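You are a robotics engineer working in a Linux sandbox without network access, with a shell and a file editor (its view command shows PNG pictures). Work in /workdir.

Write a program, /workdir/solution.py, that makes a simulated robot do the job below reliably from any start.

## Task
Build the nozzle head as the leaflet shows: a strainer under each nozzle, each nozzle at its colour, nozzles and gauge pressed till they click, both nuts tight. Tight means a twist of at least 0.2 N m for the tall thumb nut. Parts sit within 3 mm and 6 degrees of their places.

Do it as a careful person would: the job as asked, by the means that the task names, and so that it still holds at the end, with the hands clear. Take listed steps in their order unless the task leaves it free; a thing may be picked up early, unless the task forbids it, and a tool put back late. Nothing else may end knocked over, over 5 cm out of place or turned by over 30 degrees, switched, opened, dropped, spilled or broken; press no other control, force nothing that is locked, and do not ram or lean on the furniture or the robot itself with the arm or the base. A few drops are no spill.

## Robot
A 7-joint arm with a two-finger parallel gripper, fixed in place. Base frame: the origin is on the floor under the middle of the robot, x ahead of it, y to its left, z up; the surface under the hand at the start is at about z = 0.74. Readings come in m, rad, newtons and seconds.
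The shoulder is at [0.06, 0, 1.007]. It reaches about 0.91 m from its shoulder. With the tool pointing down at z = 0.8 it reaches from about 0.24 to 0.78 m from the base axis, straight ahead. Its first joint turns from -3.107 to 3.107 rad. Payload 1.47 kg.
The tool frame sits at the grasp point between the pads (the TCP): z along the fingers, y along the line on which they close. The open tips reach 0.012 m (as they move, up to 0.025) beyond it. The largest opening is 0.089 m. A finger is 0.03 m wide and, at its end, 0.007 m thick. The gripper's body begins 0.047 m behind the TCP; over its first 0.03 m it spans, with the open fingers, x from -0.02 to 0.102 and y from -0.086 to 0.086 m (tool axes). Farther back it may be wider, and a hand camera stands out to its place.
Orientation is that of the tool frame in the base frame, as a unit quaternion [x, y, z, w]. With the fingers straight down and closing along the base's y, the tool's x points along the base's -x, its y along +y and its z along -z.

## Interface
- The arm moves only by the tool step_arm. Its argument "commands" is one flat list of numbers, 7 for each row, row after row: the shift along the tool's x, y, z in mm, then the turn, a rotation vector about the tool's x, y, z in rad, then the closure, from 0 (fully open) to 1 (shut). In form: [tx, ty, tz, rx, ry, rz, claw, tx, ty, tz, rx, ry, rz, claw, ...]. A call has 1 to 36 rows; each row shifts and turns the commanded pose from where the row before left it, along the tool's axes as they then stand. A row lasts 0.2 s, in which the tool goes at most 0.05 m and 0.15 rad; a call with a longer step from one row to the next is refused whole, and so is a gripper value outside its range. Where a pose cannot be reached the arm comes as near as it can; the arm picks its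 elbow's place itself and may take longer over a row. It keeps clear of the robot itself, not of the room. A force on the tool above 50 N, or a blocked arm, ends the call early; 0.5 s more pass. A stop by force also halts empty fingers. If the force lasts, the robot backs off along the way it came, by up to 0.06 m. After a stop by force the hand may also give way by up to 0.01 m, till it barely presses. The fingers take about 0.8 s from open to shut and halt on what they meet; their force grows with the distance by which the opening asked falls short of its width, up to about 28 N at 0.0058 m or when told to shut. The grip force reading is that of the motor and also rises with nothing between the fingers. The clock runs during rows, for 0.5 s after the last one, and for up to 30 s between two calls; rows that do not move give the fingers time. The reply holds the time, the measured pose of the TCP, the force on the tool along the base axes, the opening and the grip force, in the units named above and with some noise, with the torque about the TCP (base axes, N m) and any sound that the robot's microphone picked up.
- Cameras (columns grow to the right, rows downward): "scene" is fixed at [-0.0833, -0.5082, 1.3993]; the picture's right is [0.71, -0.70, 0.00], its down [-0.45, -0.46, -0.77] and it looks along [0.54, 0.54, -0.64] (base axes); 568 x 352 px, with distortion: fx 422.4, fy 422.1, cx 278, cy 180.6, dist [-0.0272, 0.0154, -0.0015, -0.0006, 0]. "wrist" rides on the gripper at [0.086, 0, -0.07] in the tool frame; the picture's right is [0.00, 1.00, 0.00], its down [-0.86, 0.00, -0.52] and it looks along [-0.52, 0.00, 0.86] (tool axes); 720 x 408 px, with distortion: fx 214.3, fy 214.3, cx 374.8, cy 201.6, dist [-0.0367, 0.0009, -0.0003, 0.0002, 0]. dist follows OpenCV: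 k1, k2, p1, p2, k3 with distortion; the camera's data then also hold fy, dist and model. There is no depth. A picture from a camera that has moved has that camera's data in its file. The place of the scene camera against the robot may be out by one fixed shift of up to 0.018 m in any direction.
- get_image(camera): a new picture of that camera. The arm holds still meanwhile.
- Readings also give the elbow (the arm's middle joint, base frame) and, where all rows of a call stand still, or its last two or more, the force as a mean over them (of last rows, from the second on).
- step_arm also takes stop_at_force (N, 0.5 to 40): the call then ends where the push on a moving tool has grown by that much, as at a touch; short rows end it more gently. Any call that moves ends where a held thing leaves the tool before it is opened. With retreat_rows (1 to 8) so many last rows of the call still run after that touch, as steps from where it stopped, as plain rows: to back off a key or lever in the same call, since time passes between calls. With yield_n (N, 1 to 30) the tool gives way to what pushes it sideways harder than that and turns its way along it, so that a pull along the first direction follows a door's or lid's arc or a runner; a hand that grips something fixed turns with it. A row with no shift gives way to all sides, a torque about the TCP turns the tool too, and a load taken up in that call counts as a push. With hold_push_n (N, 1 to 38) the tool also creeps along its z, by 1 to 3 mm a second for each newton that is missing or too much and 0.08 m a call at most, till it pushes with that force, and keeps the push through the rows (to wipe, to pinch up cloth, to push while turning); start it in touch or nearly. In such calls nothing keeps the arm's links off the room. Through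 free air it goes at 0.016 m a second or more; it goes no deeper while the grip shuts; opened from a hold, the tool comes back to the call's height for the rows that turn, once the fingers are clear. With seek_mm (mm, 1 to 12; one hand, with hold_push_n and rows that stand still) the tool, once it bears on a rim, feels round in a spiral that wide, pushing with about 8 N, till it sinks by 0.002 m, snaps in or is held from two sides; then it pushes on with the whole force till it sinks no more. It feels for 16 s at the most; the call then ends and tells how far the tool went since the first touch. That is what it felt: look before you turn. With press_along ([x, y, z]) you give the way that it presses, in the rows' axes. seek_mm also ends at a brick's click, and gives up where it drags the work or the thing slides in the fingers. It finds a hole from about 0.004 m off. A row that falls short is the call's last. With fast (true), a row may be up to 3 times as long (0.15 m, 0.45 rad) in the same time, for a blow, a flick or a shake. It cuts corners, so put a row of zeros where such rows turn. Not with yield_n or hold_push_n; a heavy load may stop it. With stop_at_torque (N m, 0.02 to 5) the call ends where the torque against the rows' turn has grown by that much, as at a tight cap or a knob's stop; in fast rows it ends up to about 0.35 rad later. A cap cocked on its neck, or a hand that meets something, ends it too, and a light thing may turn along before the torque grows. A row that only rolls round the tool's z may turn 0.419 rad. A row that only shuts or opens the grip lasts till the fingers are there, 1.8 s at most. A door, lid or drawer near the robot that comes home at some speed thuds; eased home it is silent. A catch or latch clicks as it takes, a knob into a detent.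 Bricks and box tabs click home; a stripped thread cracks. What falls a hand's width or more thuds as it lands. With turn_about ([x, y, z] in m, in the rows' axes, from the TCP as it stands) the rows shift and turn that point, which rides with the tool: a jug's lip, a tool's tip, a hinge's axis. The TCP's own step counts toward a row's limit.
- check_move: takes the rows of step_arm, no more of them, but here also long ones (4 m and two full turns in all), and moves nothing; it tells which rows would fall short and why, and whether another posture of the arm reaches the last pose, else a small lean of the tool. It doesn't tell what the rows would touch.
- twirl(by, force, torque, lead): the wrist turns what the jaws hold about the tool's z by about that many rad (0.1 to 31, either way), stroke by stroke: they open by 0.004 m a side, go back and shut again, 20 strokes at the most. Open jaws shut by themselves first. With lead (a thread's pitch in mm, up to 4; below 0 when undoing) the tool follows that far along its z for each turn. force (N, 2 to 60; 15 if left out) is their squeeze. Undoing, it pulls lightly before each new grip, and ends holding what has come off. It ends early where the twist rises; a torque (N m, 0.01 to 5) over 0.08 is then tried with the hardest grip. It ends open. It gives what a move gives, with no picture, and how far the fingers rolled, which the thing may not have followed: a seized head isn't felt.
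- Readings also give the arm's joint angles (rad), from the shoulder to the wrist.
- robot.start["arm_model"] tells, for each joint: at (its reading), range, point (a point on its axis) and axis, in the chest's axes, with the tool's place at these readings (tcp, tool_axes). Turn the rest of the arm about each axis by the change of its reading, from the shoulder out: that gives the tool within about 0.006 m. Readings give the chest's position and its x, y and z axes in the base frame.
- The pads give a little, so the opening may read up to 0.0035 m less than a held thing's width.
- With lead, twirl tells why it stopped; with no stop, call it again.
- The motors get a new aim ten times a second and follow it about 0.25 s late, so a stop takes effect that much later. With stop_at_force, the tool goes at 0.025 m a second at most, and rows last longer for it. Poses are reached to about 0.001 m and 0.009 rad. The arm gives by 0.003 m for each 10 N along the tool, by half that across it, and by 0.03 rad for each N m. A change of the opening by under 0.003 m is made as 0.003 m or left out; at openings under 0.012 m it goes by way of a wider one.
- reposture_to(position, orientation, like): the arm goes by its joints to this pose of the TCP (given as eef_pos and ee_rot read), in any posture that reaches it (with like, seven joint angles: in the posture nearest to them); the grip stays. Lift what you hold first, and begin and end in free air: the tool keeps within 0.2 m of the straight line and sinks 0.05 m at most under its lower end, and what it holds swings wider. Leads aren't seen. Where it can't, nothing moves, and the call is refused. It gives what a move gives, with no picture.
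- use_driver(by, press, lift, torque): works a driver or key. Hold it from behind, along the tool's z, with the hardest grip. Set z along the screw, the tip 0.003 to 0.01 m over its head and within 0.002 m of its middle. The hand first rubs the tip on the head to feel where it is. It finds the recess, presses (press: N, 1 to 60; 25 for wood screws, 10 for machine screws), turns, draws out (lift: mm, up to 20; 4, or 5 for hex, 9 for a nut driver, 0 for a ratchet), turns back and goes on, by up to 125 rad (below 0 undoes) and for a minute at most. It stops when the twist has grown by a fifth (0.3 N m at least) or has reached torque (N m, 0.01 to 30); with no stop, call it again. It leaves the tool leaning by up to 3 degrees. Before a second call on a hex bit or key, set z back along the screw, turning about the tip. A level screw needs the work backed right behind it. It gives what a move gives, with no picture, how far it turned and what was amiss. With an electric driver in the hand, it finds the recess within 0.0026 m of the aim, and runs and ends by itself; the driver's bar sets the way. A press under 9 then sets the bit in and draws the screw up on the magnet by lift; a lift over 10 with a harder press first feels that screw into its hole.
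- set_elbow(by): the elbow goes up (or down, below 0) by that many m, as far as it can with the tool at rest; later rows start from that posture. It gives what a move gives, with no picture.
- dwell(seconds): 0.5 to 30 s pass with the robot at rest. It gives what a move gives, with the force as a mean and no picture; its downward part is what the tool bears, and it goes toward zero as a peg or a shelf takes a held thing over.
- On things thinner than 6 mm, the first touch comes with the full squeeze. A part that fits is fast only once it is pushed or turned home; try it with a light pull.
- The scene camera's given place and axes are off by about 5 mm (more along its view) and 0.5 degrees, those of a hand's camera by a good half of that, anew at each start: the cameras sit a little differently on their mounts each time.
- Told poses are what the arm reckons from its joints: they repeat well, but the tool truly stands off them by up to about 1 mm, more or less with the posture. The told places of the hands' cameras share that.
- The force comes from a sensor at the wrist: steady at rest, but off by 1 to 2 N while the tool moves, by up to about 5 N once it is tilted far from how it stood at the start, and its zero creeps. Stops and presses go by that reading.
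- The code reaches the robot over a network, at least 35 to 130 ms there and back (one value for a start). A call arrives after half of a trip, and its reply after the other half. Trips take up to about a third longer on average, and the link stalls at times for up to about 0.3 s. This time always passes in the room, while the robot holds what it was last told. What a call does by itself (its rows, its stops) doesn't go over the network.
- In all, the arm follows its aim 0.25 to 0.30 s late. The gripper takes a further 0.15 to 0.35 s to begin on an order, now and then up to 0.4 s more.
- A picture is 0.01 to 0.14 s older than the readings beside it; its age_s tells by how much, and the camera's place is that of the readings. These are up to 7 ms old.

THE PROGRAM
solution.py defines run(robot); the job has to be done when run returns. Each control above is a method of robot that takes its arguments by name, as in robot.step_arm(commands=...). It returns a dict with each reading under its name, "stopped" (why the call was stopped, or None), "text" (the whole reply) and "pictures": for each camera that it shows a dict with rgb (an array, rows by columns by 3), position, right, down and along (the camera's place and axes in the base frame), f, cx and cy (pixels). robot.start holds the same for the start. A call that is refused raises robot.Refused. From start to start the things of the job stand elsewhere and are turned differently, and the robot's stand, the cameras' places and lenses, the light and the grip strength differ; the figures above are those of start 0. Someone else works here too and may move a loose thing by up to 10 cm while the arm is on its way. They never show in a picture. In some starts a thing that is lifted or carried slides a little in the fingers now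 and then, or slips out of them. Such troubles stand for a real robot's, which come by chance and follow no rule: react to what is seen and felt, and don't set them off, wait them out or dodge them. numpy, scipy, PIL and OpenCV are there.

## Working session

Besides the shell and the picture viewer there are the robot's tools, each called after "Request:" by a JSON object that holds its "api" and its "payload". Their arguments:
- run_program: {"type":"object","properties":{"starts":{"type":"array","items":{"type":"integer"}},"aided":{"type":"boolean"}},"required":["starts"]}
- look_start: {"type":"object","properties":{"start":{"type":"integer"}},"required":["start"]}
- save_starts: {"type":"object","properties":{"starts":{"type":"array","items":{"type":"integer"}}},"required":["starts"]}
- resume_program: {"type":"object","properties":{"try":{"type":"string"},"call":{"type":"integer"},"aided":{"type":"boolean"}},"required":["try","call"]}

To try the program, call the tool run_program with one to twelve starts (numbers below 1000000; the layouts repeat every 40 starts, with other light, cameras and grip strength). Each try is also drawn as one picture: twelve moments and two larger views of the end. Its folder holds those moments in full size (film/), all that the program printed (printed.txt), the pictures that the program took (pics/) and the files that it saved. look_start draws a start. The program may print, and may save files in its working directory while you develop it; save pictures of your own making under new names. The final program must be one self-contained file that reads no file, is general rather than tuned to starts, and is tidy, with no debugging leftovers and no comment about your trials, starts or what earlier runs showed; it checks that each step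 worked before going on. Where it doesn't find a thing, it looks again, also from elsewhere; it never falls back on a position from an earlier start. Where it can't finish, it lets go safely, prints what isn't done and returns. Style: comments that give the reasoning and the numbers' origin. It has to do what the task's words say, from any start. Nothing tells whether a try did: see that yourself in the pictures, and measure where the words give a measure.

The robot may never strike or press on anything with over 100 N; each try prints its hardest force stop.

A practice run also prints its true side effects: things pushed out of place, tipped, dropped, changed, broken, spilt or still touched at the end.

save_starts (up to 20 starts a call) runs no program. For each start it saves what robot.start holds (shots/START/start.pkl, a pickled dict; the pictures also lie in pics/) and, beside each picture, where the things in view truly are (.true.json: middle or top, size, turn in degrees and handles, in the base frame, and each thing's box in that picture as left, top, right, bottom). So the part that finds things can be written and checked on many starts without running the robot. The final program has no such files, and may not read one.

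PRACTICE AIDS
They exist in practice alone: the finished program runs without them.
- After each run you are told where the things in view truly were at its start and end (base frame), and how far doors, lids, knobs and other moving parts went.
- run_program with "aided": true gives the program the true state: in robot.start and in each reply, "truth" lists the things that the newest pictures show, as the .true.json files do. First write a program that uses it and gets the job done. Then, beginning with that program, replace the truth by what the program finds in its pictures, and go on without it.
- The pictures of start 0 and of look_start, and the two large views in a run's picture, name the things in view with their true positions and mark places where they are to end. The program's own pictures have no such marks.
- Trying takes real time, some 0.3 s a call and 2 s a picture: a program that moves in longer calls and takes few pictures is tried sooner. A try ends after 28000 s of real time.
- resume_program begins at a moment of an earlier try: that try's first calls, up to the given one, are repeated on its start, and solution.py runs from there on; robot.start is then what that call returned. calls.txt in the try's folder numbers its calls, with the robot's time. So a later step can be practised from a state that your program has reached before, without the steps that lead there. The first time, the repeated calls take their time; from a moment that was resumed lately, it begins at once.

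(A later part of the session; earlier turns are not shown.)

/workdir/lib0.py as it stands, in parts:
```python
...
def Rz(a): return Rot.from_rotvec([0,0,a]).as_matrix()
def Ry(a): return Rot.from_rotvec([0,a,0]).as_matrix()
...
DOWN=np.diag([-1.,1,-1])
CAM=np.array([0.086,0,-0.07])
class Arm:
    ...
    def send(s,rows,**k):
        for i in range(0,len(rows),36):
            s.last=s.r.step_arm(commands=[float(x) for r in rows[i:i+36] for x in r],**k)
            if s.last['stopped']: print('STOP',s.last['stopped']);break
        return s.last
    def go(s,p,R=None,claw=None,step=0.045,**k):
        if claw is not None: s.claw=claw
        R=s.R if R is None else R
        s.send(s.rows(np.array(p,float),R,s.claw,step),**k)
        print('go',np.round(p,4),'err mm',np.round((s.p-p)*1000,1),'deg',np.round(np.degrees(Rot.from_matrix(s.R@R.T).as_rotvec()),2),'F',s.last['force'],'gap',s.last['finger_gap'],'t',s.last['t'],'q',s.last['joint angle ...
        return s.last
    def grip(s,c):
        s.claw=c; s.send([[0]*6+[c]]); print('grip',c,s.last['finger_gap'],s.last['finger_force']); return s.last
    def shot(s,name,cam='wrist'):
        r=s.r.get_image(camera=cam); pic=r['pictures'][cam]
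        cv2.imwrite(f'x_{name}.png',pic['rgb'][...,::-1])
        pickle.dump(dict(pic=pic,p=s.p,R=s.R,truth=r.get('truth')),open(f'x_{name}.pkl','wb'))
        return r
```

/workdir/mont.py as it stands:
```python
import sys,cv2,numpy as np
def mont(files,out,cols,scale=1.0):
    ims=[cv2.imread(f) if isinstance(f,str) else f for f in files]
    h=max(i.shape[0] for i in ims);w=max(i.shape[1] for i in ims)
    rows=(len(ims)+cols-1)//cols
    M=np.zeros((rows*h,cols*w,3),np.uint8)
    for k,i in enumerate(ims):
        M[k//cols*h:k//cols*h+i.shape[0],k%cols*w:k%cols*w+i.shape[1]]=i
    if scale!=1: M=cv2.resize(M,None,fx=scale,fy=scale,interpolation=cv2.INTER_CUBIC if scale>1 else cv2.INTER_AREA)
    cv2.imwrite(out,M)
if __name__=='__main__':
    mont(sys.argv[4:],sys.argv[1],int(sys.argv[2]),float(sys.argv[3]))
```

View /workdir/v/a.png

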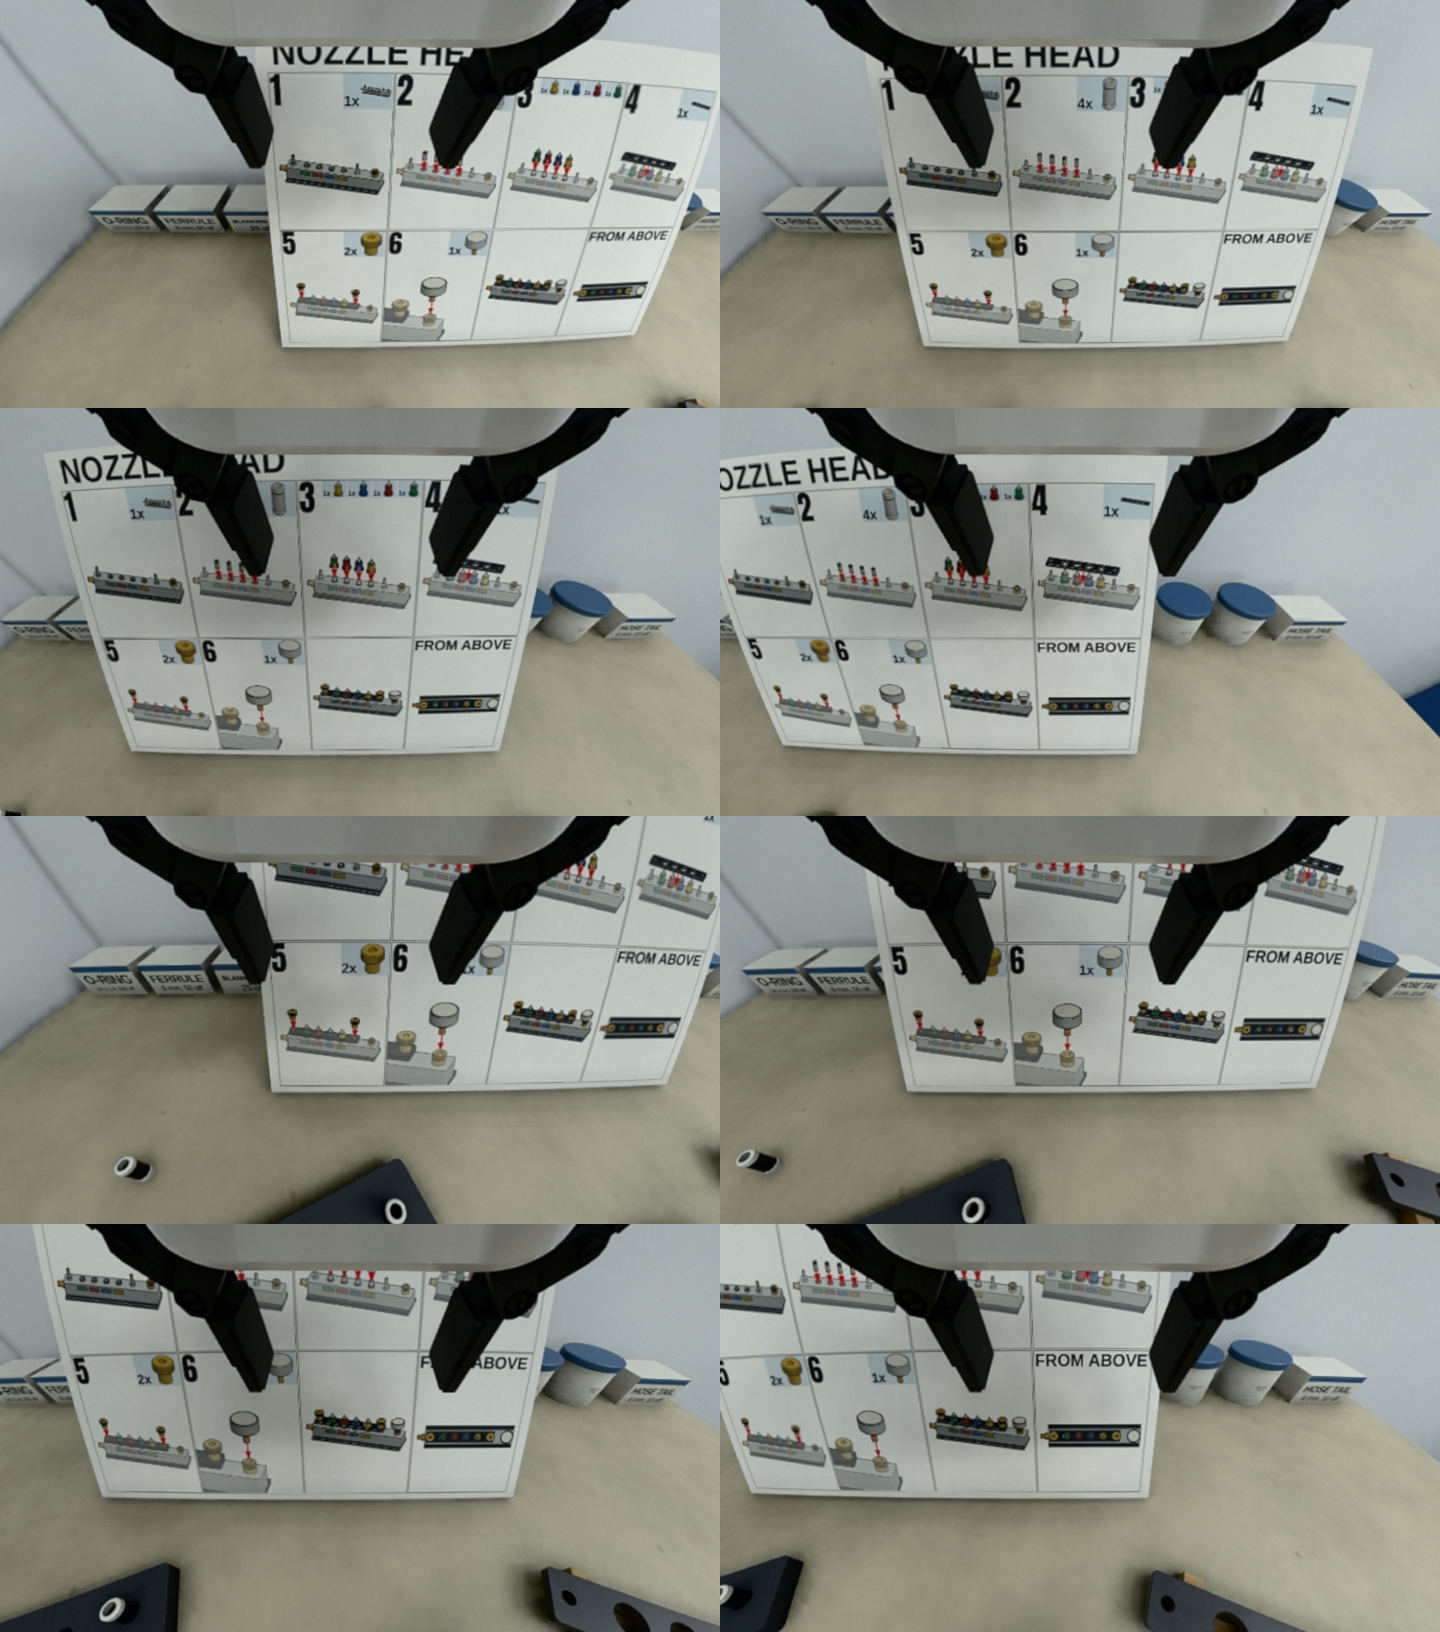

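```bash
cd /workdir; python3 - <<'E'
import cv2,glob
from mont import mont
L=lambda k:cv2.imread(f'runs/004_start0/x_leaf{k}.png')[::-1,::-1].copy()
a=cv2.resize(L(1)[60:230,150:640],None,fx=3.4,fy=3.4,interpolation=cv2.INTER_CUBIC)
b=cv2.resize(L(2)[60:230,50:540],None,fx=3.4,fy=3.4,interpolation=cv2.INTER_CUBIC)
c=cv2.resize(L(6)[115:285,70:560],None,fx=3.4,fy=3.4,interpolation=cv2.INTER_CUBIC)
mont([a,b,c],'v/a.png',1)
E
```

```text
(no output)
```

View /workdir/v/a.png

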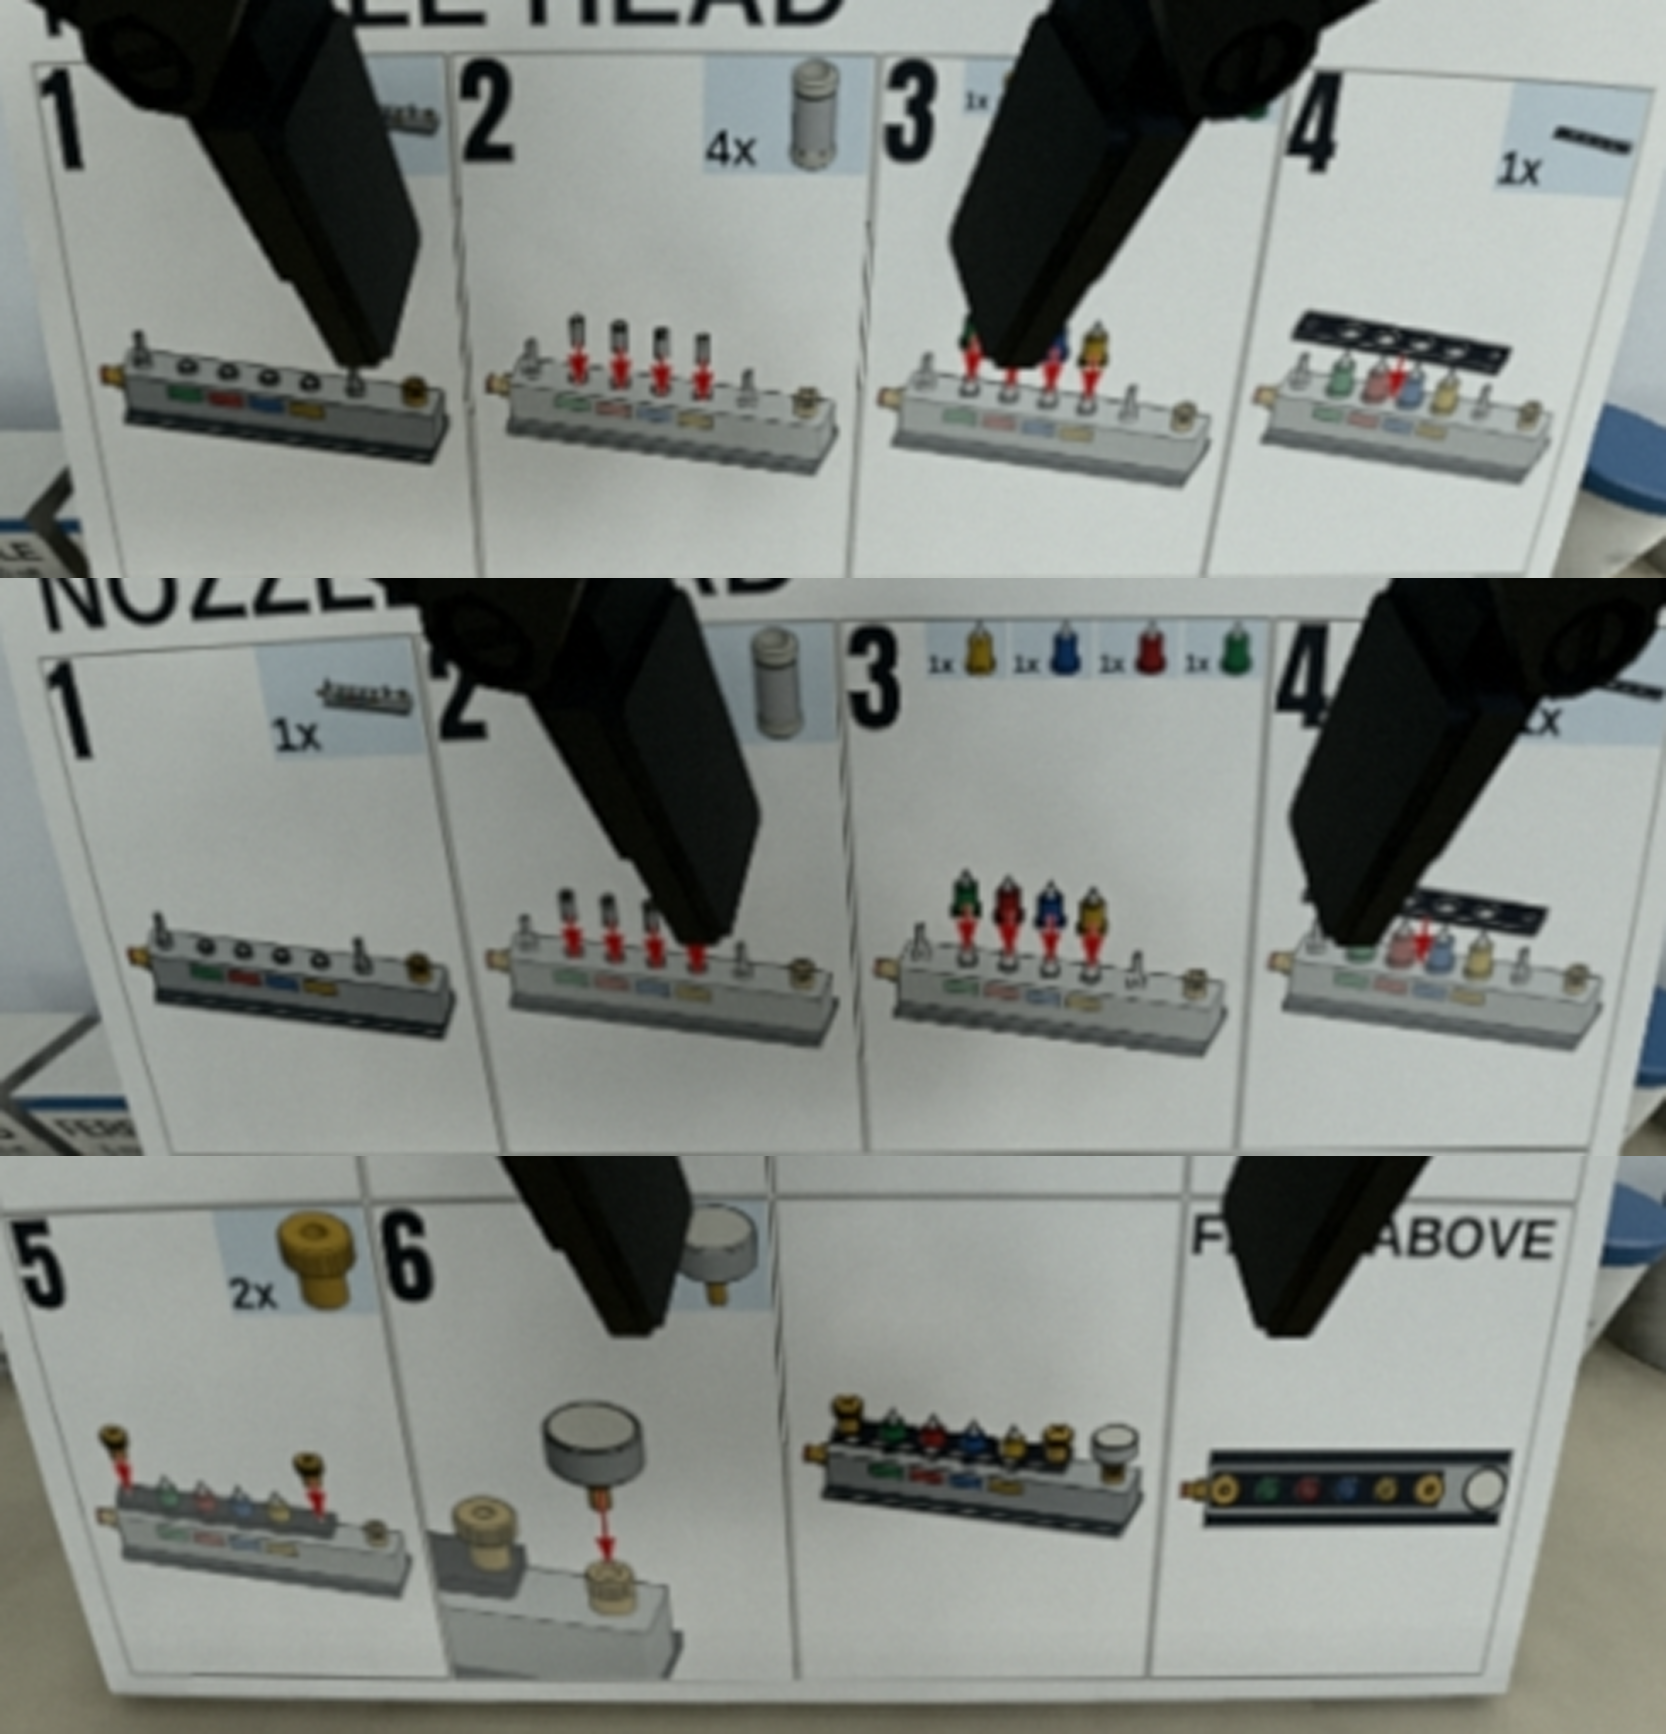

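```bash
cd /workdir; cat > e1.py <<'E'
def look(a,target,az,elev,dist,name):
    # camera looks along azimuth az, down by elev
    pitch=np.radians(58.8)-elev   # fingers lean ahead
    R=Rz(az)@Ry(-pitch)@DOWN
    d=np.array([np.cos(az)*np.cos(elev),np.sin(az)*np.cos(elev),-np.sin(elev)])
    c=np.array(target)-d*dist
    p=c-R@CAM
    print(name,p)
    a.go([a.p[0],a.p[1],0.95]); a.go([p[0],p[1],0.95],R); a.go(p,R); a.shot(name)
def run(robot):
    a=Arm(robot)
    T={}
    for t in robot.start['truth']: T.setdefault(t['name'],t)
    print(T['manifold bar'])
    def over(xy,z,az,name,dx=0.0):
        R=Rz(az)@DOWN
        p=np.array([xy[0],xy[1],z])+Rz(az)@[dx,0,0]
        a.go([a.p[0],a.p[1],max(a.p[2],0.9)]); a.go([p[0],p[1],0.9],R); a.go(p,R); a.shot(name)
    b=T['manifold bar']; yaw=np.radians(b['yaw']); c=np.array(b['centre'])
    u=np.array([np.cos(yaw),np.sin(yaw),0])
    for k,s in enumerate((-0.08,0,0.08)):
        over(c+u*s,0.84,yaw+np.pi/2,f'barA{k}',0.03)
    over(c,0.84,yaw+np.pi/2,f'barA3',-0.05)
    over(c,0.84,yaw+np.pi/2,f'barA4',0.086)
    over(T['blue nozzle']['centre'],0.795,np.pi/2,'blue',0.02)
    over(T['yellow nozzle']['centre'],0.795,np.pi/4,'yellow',0.02)
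    over([0.456,0.175],0.79,np.pi/4,'str',0.0)
    over([0.594,0.171],0.80,0.3,'str2',0.0)
    over([0.365,-0.16],0.79,0,'nut',0.0)
    over([0.309,-0.301],0.80,0,'gauge',0.0)
    over([0.563,-0.22],0.80,-0.42,'plate',0.03)
    over(c,0.84,yaw-np.pi/2,f'barB',-0.02)
    a.go([0.5,0.0,1.0],DOWN)
E
cat lib0.py e1.py > solution.py
```

```text
(no output)
```

Request:
{"api": "run_program", "payload": {"starts": [0], "aided": true}}

```text
start 0: the program ran to its end; ended at 52 s after 53 calls; force stops 0; side effects: none; picture: runs/005_start0/film.png
truly, at the start (base frame, m): manifold bar middle [0.42, -0.01, 0.776], turned -14.0 degrees; thimble strainer middle [0.425, 0.373, 0.753], turned -113.0 degrees; thimble strainer middle [0.615, 0.36, 0.753], turned 51.0 degrees; thimble strainer middle [0.456, 0.175, 0.753], turned 3.0 degrees; thimble strainer middle [0.594, 0.171, 0.761], turned -66.0 degrees; keeper plate middle [0.563, -0.22, 0.756], turned -114.0 degrees; green nozzle middle [0.325, 0.359, 0.751], turned 93.0 degrees; red nozzle middle [0.336, 0.447, 0.751], turned 160.0 degrees; blue nozzle middle [0.382, 0.12, 0.751], turned 0.0 degrees; yellow nozzle middle [0.365, 0.264, 0.751], turned -140.0 degrees; tall thumb nut middle [0.365, -0.16, 0.753], turned -152.0 degrees; tall thumb nut middle [0.443, -0.157, 0.753], turned -121.0 degrees; test gauge middle [0.309, -0.301, 0.76], turned -141.0 degrees; strainer block middle [0.568, 0.229, 0.748], turned -66.0 degrees; leaflet middle [0.782, 0.063, 0.873], turned -90.0 degrees
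truly, at the end (base frame, m): manifold bar middle [0.42, -0.01, 0.776], turned -14.0 degrees; thimble strainer middle [0.425, 0.373, 0.753], turned -113.0 degrees; thimble strainer middle [0.615, 0.36, 0.753], turned 51.0 degrees; thimble strainer middle [0.456, 0.175, 0.753], turned 3.0 degrees; thimble strainer middle [0.594, 0.171, 0.761], turned -66.0 degrees; keeper plate middle [0.563, -0.22, 0.756], turned -114.0 degrees; green nozzle middle [0.325, 0.359, 0.751], turned 93.0 degrees; red nozzle middle [0.336, 0.447, 0.751], turned 160.0 degrees; blue nozzle middle [0.382, 0.12, 0.751], turned 0.0 degrees; yellow nozzle middle [0.365, 0.264, 0.751], turned -140.0 degrees; tall thumb nut middle [0.365, -0.16, 0.753], turned -152.0 degrees; tall thumb nut middle [0.443, -0.157, 0.753], turned -121.0 degrees; test gauge middle [0.309, -0.301, 0.76], turned -141.0 degrees; leaflet middle [0.782, 0.063, 0.873], turned -90.0 degrees; keeper plate rest middle [0.563, -0.22, 0.746], turned -114.0 degrees; strainer block middle [0.568, 0.229, 0.748], turned -66.0 degrees
2.162, -1.351, 1.869, -2.597]
go [0.594 0.171 0.9  ] err mm [ 0.  -0.1 -1.8] deg [-0.2   0.55  0.06] F [-0.3, 0.3, 0.1] gap 0.0888 t 29.3 q [2.492, -1.473, -1.304, 1.649, -1.443, 1.836, -2.412]
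go [0.594 0.171 0.8  ] err mm [0.8 1.  0.8] deg [ 0.24 -0.08  0.19] F [0.1, 0.2, 0.2] gap 0.0888 t 30.5 q [2.442, -1.602, -1.445, 1.744, -1.58, 1.696, -2.403]
go [0.5948 0.172  0.9   ] err mm [-0.8 -0.4 -0.2] deg [ 0.03 -0.23 -0.13] F [0.2, -0.2, 0.2] gap 0.0888 t 31.8 q [2.48, -1.477, -1.299, 1.669, -1.449, 1.824, -2.409]
go [ 0.365 -0.16   0.9  ] err mm [ 0.2 -0.2  1. ] deg [-0.11 -0.46  0.34] F [0.4, 0.2, 0.2] gap 0.0888 t 34.3 q [1.22, -1.74, -1.08, 2.445, -1.297, 2.007, -2.604]
go [ 0.365 -0.16   0.79 ] err mm [-0.7 -0.5 -0.3] deg [-0.23  0.57 -0.34] F [0.1, 0.3, 0.2] gap 0.0888 t 35.6 q [1.063, -1.684, -1.452, 2.559, -1.531, 1.742, -2.662]
go [ 0.3643 -0.1605  0.9   ] err mm [-0.2 -0.1  0.7] deg [-0.   -0.34  0.  ] F [0.0, 0.5, -0.1] gap 0.0888 t 36.9 q [1.148, -1.588, -1.126, 2.45, -1.23, 1.869, -2.634]
go [ 0.309 -0.301  0.9  ] err mm [ 0.3  0.2 -1. ] deg [0.34 0.11 0.  ] F [0.7, -0.1, 0.4] gap 0.0888 t 38.3 q [0.913, -1.665, -1.138, 2.295, -1.339, 1.958, -3.051]
go [ 0.309 -0.301  0.8  ] err mm [ 1.2  1.6 33.8] deg [ 0.    0.34 -0.46] F [-0.1, 0.0, 0.1] gap 0.0888 t 39.5 q [0.949, -2.018, -1.185, 2.375, -1.635, 2.154, -3.056]
go [ 0.3102 -0.2994  0.9   ] err mm [-0.3 -0.1 -0.3] deg [-0.11  0.    0.  ] F [0.3, 0.3, -0.1] gap 0.0888 t 40.5 q [0.955, -1.737, -1.101, 2.297, -1.379, 2.037, -3.019]
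go [ 0.5904 -0.2322  0.9   ] err mm [-0.5  1.   0.7] deg [-0.09  0.14 -0.06] F [0.2, -0.2, 0.2] gap 0.0888 t 42.5 q [1.826, -1.489, -1.286, 1.574, -1.485, 1.857, -2.438]
go [ 0.5904 -0.2322  0.8   ] err mm [0.2 0.2 0.1] deg [ 0.29 -0.3   0.05] F [0.4, -0.4, 0.6] gap 0.0888 t 43.9 q [1.773, -1.628, -1.422, 1.663, -1.611, 1.717, -2.436]
go [ 0.5906 -0.232   0.9   ] err mm [ 0.2  0.1 -0.2] deg [0. 0. 0.] F [0.1, 0.1, -0.1] gap 0.0888 t 45.3 q [1.822, -1.494, -1.285, 1.574, -1.485, 1.85, -2.445]
go [0.4248 0.0094 0.9   ] err mm [-1.6 -0.7  0.2] deg [-0.34 -0.12  0.03] F [0.1, 0.2, -0.1] gap 0.0888 t 48.0 q [1.648, -1.452, -1.178, 2.402, -1.201, 1.745, -0.365]
go [0.4248 0.0094 0.84  ] err mm [ 1.3  0.4 -0.8] deg [0.15 0.55 0.1 ] F [0.0, 0.1, 0.1] gap 0.0888 t 49.0 q [1.63, -1.506, -1.342, 2.456, -1.346, 1.667, -0.367]
go [0.5 0.  1. ] err mm [-1.5 -0.3  1.1] deg [ 0.23 -0.34  0.11] F [0.5, 0.2, 0.0] gap 0.0888 t 52.2 q [1.962, -1.443, -1.009, 1.963, -1.213, 2.019, -2.239]
```

```bash
cd /workdir; python3 - <<'E'
import cv2,glob
from mont import mont
L=lambda k:cv2.imread(f'runs/005_start0/x_{k}.png')[::-1,::-1].copy()
mont([L(k) for k in 'barA0 barA1 barA2 barA3 barA4 barB'.split()],'v/a.png',2,1.3)
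mont([L(k) for k in 'blue yellow str str2 nut gauge plate'.split()],'v/b.png',2,1.2)
E
```

```text
(no output)
```

View /workdir/v/a.png

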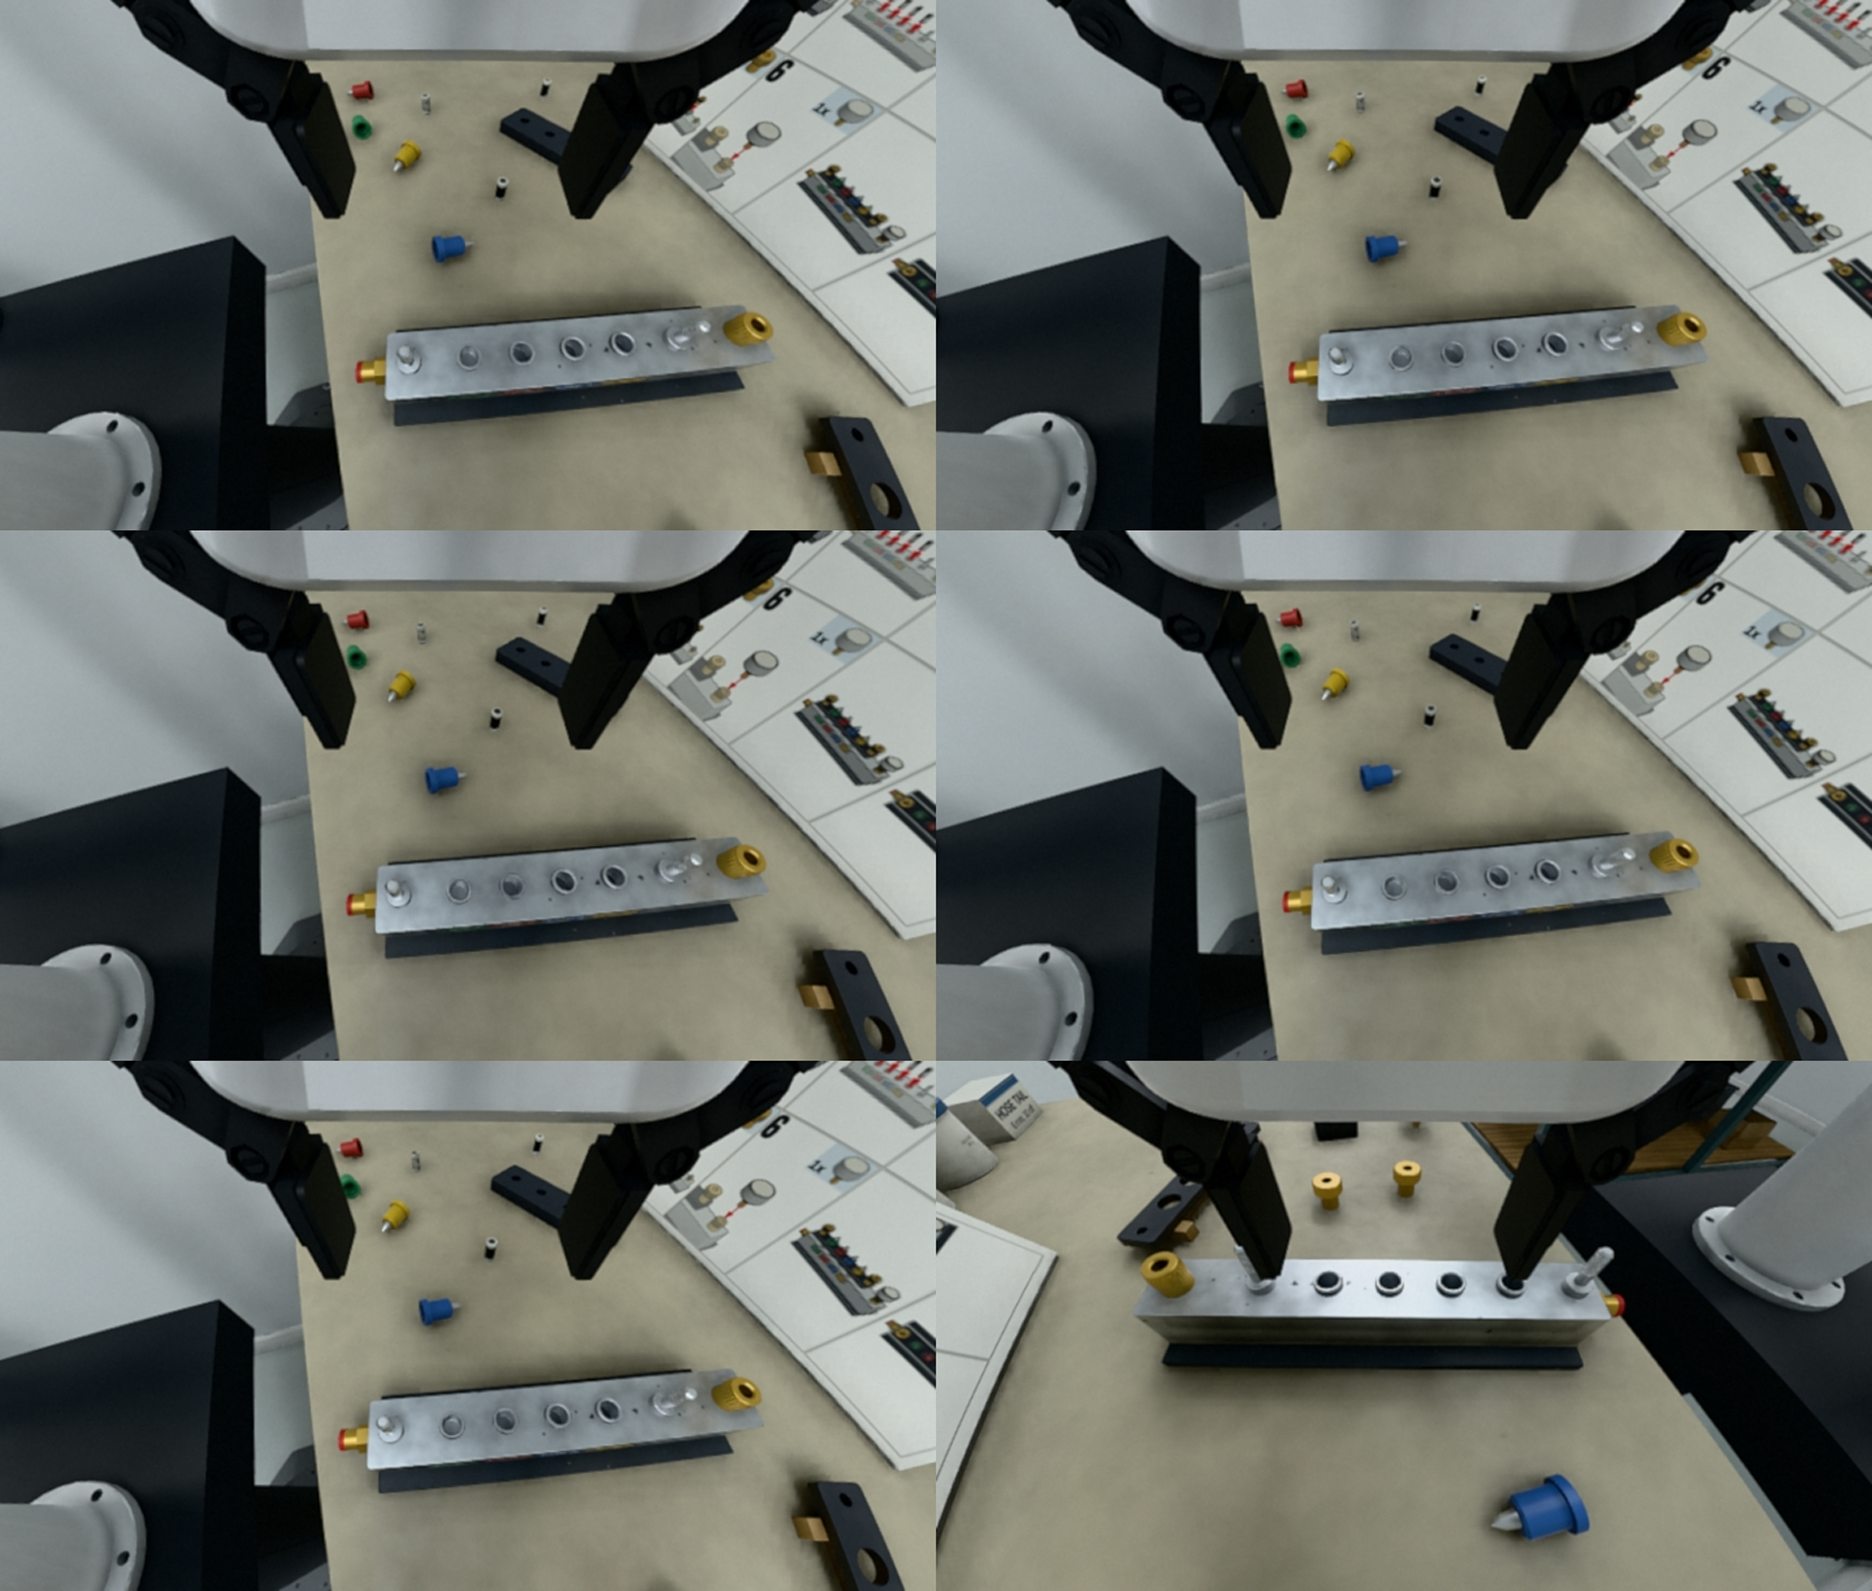

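View /workdir/v/b.png

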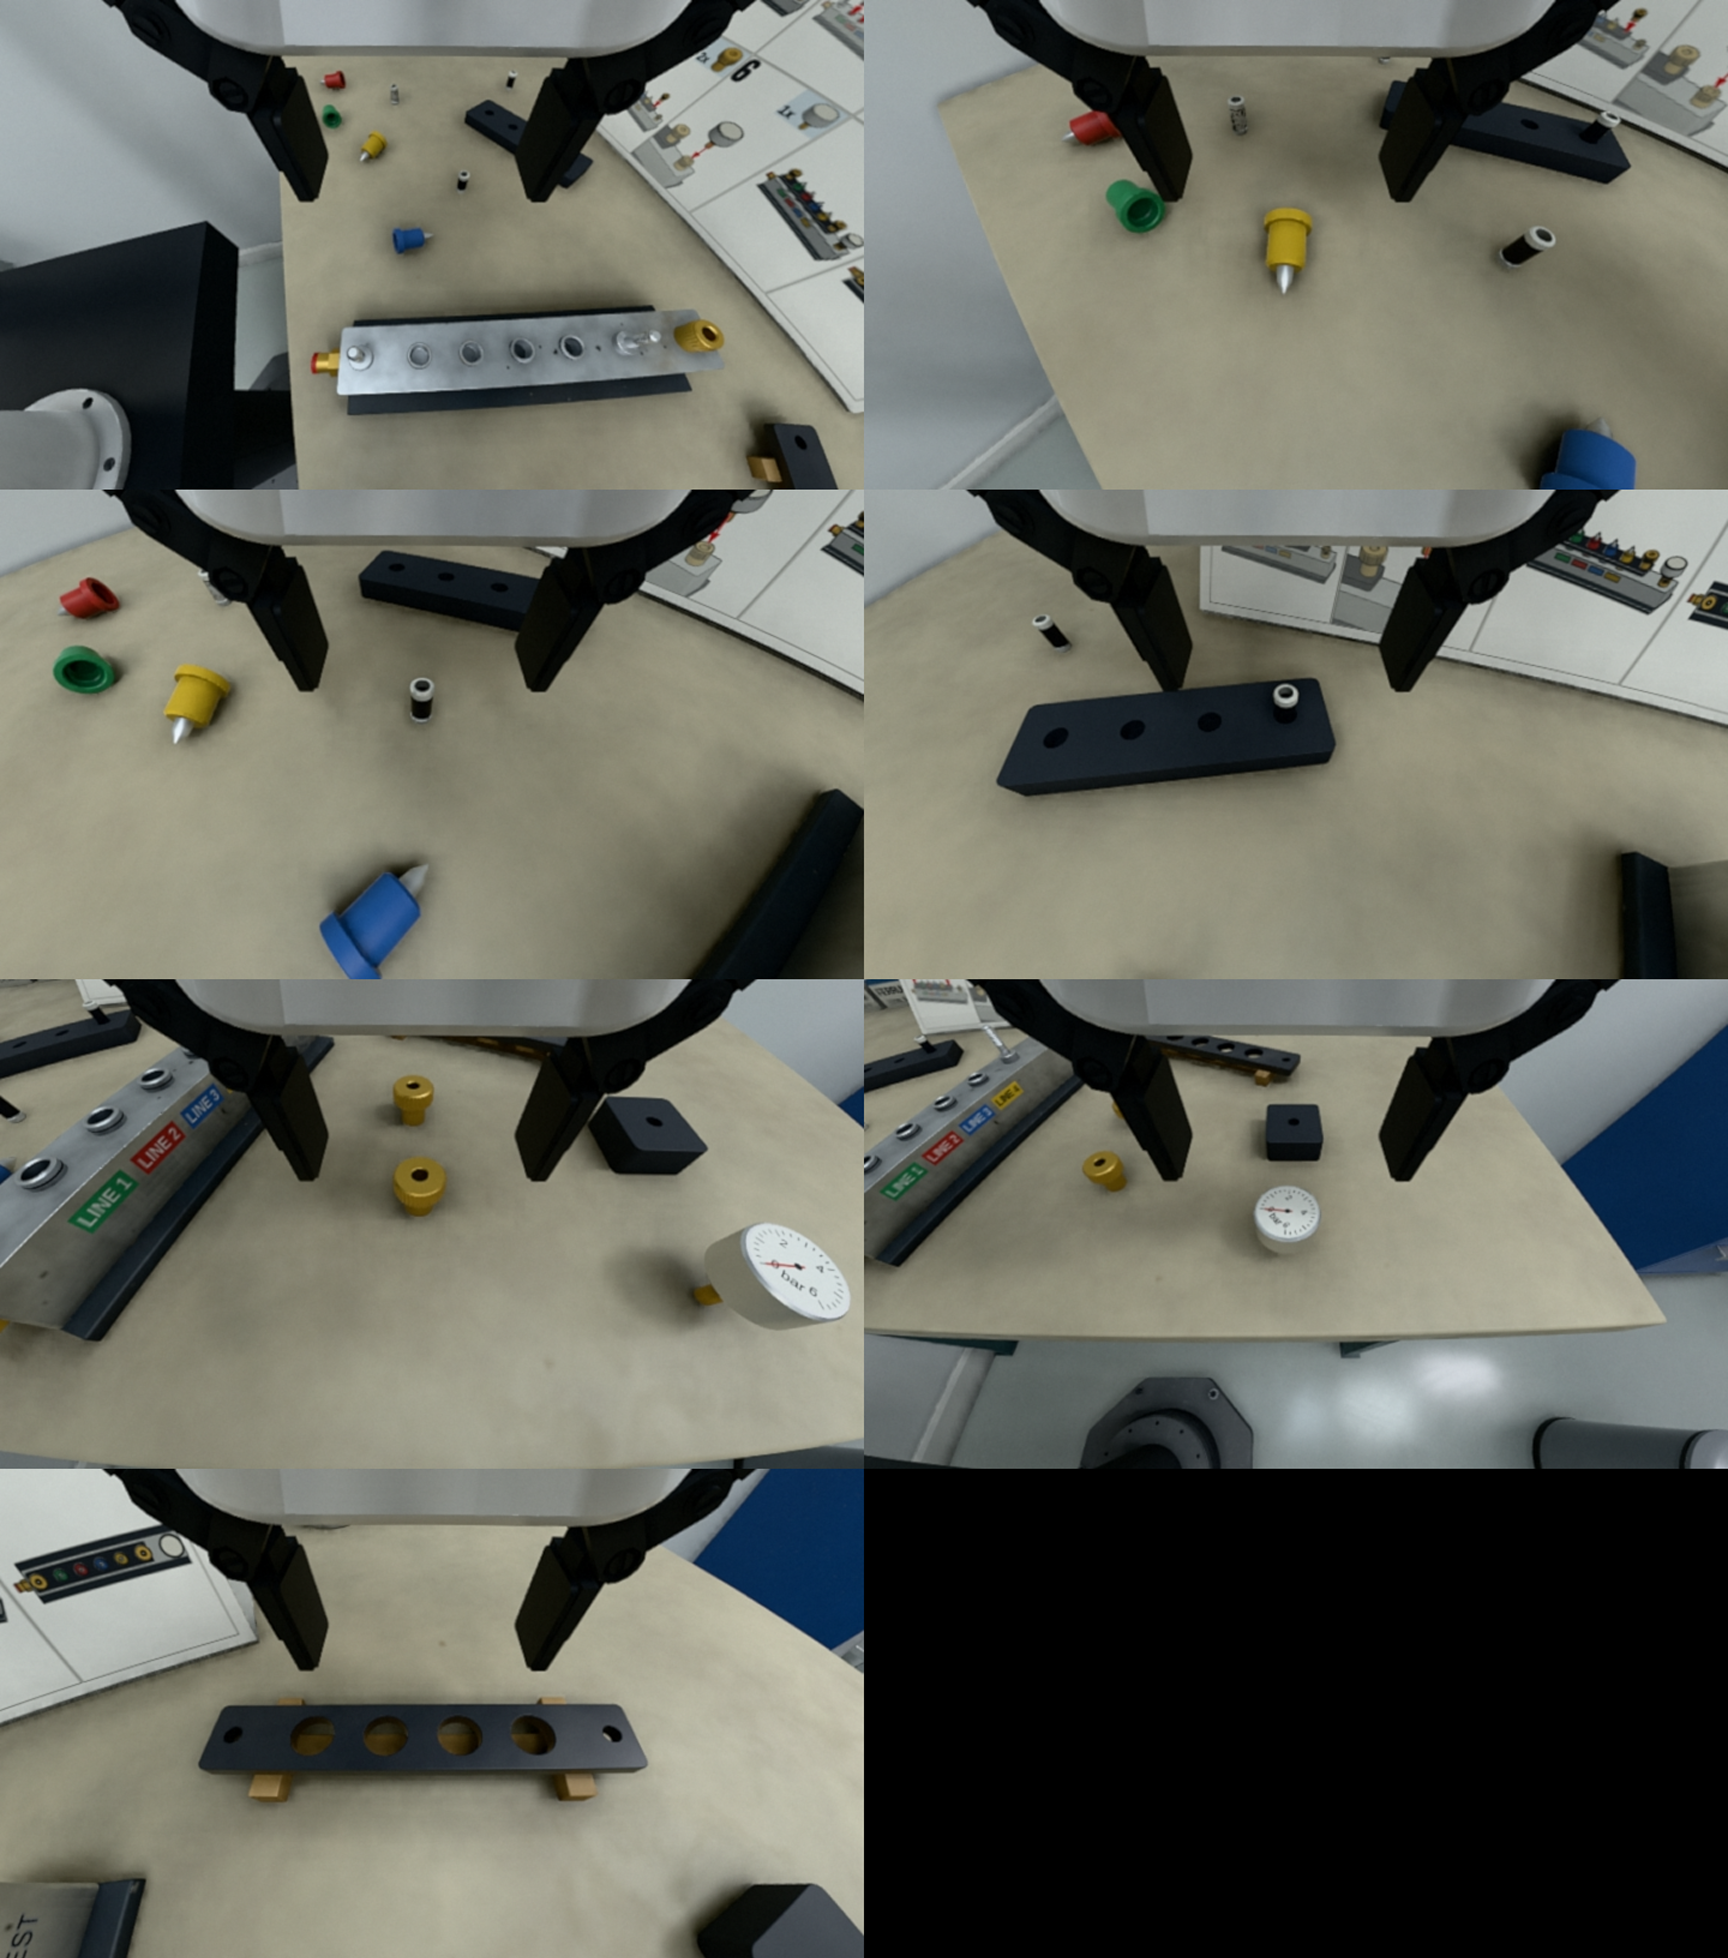

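```bash
cd /workdir; head -8 runs/005_start0/printed.txt | cut -c1-250; cat > e1.py <<'E'
def run(robot):
    a=Arm(robot)
    R=Rz(-np.pi/2)@DOWN
    a.go([0.45,0.28,0.9],R)
    def show(t): print(t,np.round(a.p*1000,1),np.round(np.degrees(Rot.from_matrix(a.R@R.T).as_rotvec()),2),a.last['force'],a.last['t'])
    for i in range(3): a.send([[0]*7]); show('zero')
    a.last=robot.dwell(seconds=1); show('dwell')
    for d in (0.3,0.3,0.3,0.3,-0.3,-0.3,-0.3,-0.3,1,1,-1,-1,5,-5):
        a.send([[0,d,0,0,0,0,0]]); show(f'y{d}')
    for i in range(4): a.go([0.45,0.28,0.9],R)
    a.go([0.50,0.28,0.85],R)
    for i in range(3): a.go([0.50,0.28,0.85],R)
    for c in (0.2,0.4,0.5,0.6,0.7,0.8,0.85,0.9,0.95,1.0,0.8,0.5,0):
        a.grip(c)
    a.go([0.45,0.28,0.79],R)
    for c in (0,0.3,0.5,0.7,0.85,1.0):
        a.grip(c); a.shot(f'f{int(c*100)}')
        a.go([0.45,0.28,0.77],R)
        a.go([0.45,0.28,0.745],R,step=0.002,stop_at_force=3); print(a.last['text'].split('\n')[0]); show('touch')
        a.go([0.45,0.28,0.79],R)
    print(robot.check_move(commands=[0,0,-100,0,0,0,0,0,0,0,0,0,-2.0,0]))
E
cat lib0.py e1.py > solution.py
```

```text
{'name': 'manifold bar', 'centre': [0.42, -0.01, 0.776], 'size': [0.298, 0.072, 0.073], 'yaw': -14.0, 'tilt': 0, 'foot_top_z': [0.74, 0.813]}
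go [0.4767 0.2405 0.995 ] err mm [0. 0. 0.] deg [0. 0. 0.] F [0.0, 0.1, -0.1] gap 0.0888 t 0.8 q [0.377, 0.021, 0.148, 1.936, -0.005, 1.185, -2.613]
go [0.3496 0.0385 0.9   ] err mm [ 6.7 11.6  6.3] deg [ 0.    0.   -4.55] F [0.2, 0.2, -0.2] gap 0.0888 t 4.6 q [1.974, -2.018, -0.918, 2.539, -1.29, 2.3, -3.06]
go [0.3496 0.0385 0.84  ] err mm [ 6.  12.4 63.5] deg [ 0.    0.   -4.55] F [0.3, 0.2, 0.3] gap 0.0888 t 6.2 q [1.969, -2.025, -0.927, 2.548, -1.297, 2.299, -3.061]
go [0.3556 0.0509 0.9035] err mm [0.  0.  0.1] deg [0. 0. 0.] F [0.4, 0.3, 0.3] gap 0.0888 t 7.1 q [1.969, -2.025, -0.927, 2.548, -1.297, 2.299, -3.061]
go [0.4273 0.0191 0.9   ] err mm [-70.1  31.9   4.6] deg [-0.44  0.38 -4.55] F [0.3, 0.1, 0.1] gap 0.0888 t 7.9 q [1.977, -2.011, -0.929, 2.536, -1.293, 2.299, -3.06]
go [0.4273 0.0191 0.84  ] err mm [-68.5  32.   63.4] deg [-0.44  0.38 -4.55] F [0.0, -0.1, 0.0] gap 0.0888 t 8.7 q [1.976, -2.012, -0.932, 2.532, -1.299, 2.299, -3.063]
go [0.3588 0.0511 0.9034] err mm [-0.1  0.1  0.1] deg [0. 0. 0.] F [0.0, 0.0, 0.0] gap 0.0888 t 9.8 q [1.976, -2.012, -0.932, 2.532, -1.299, 2.299, -3.063]
```

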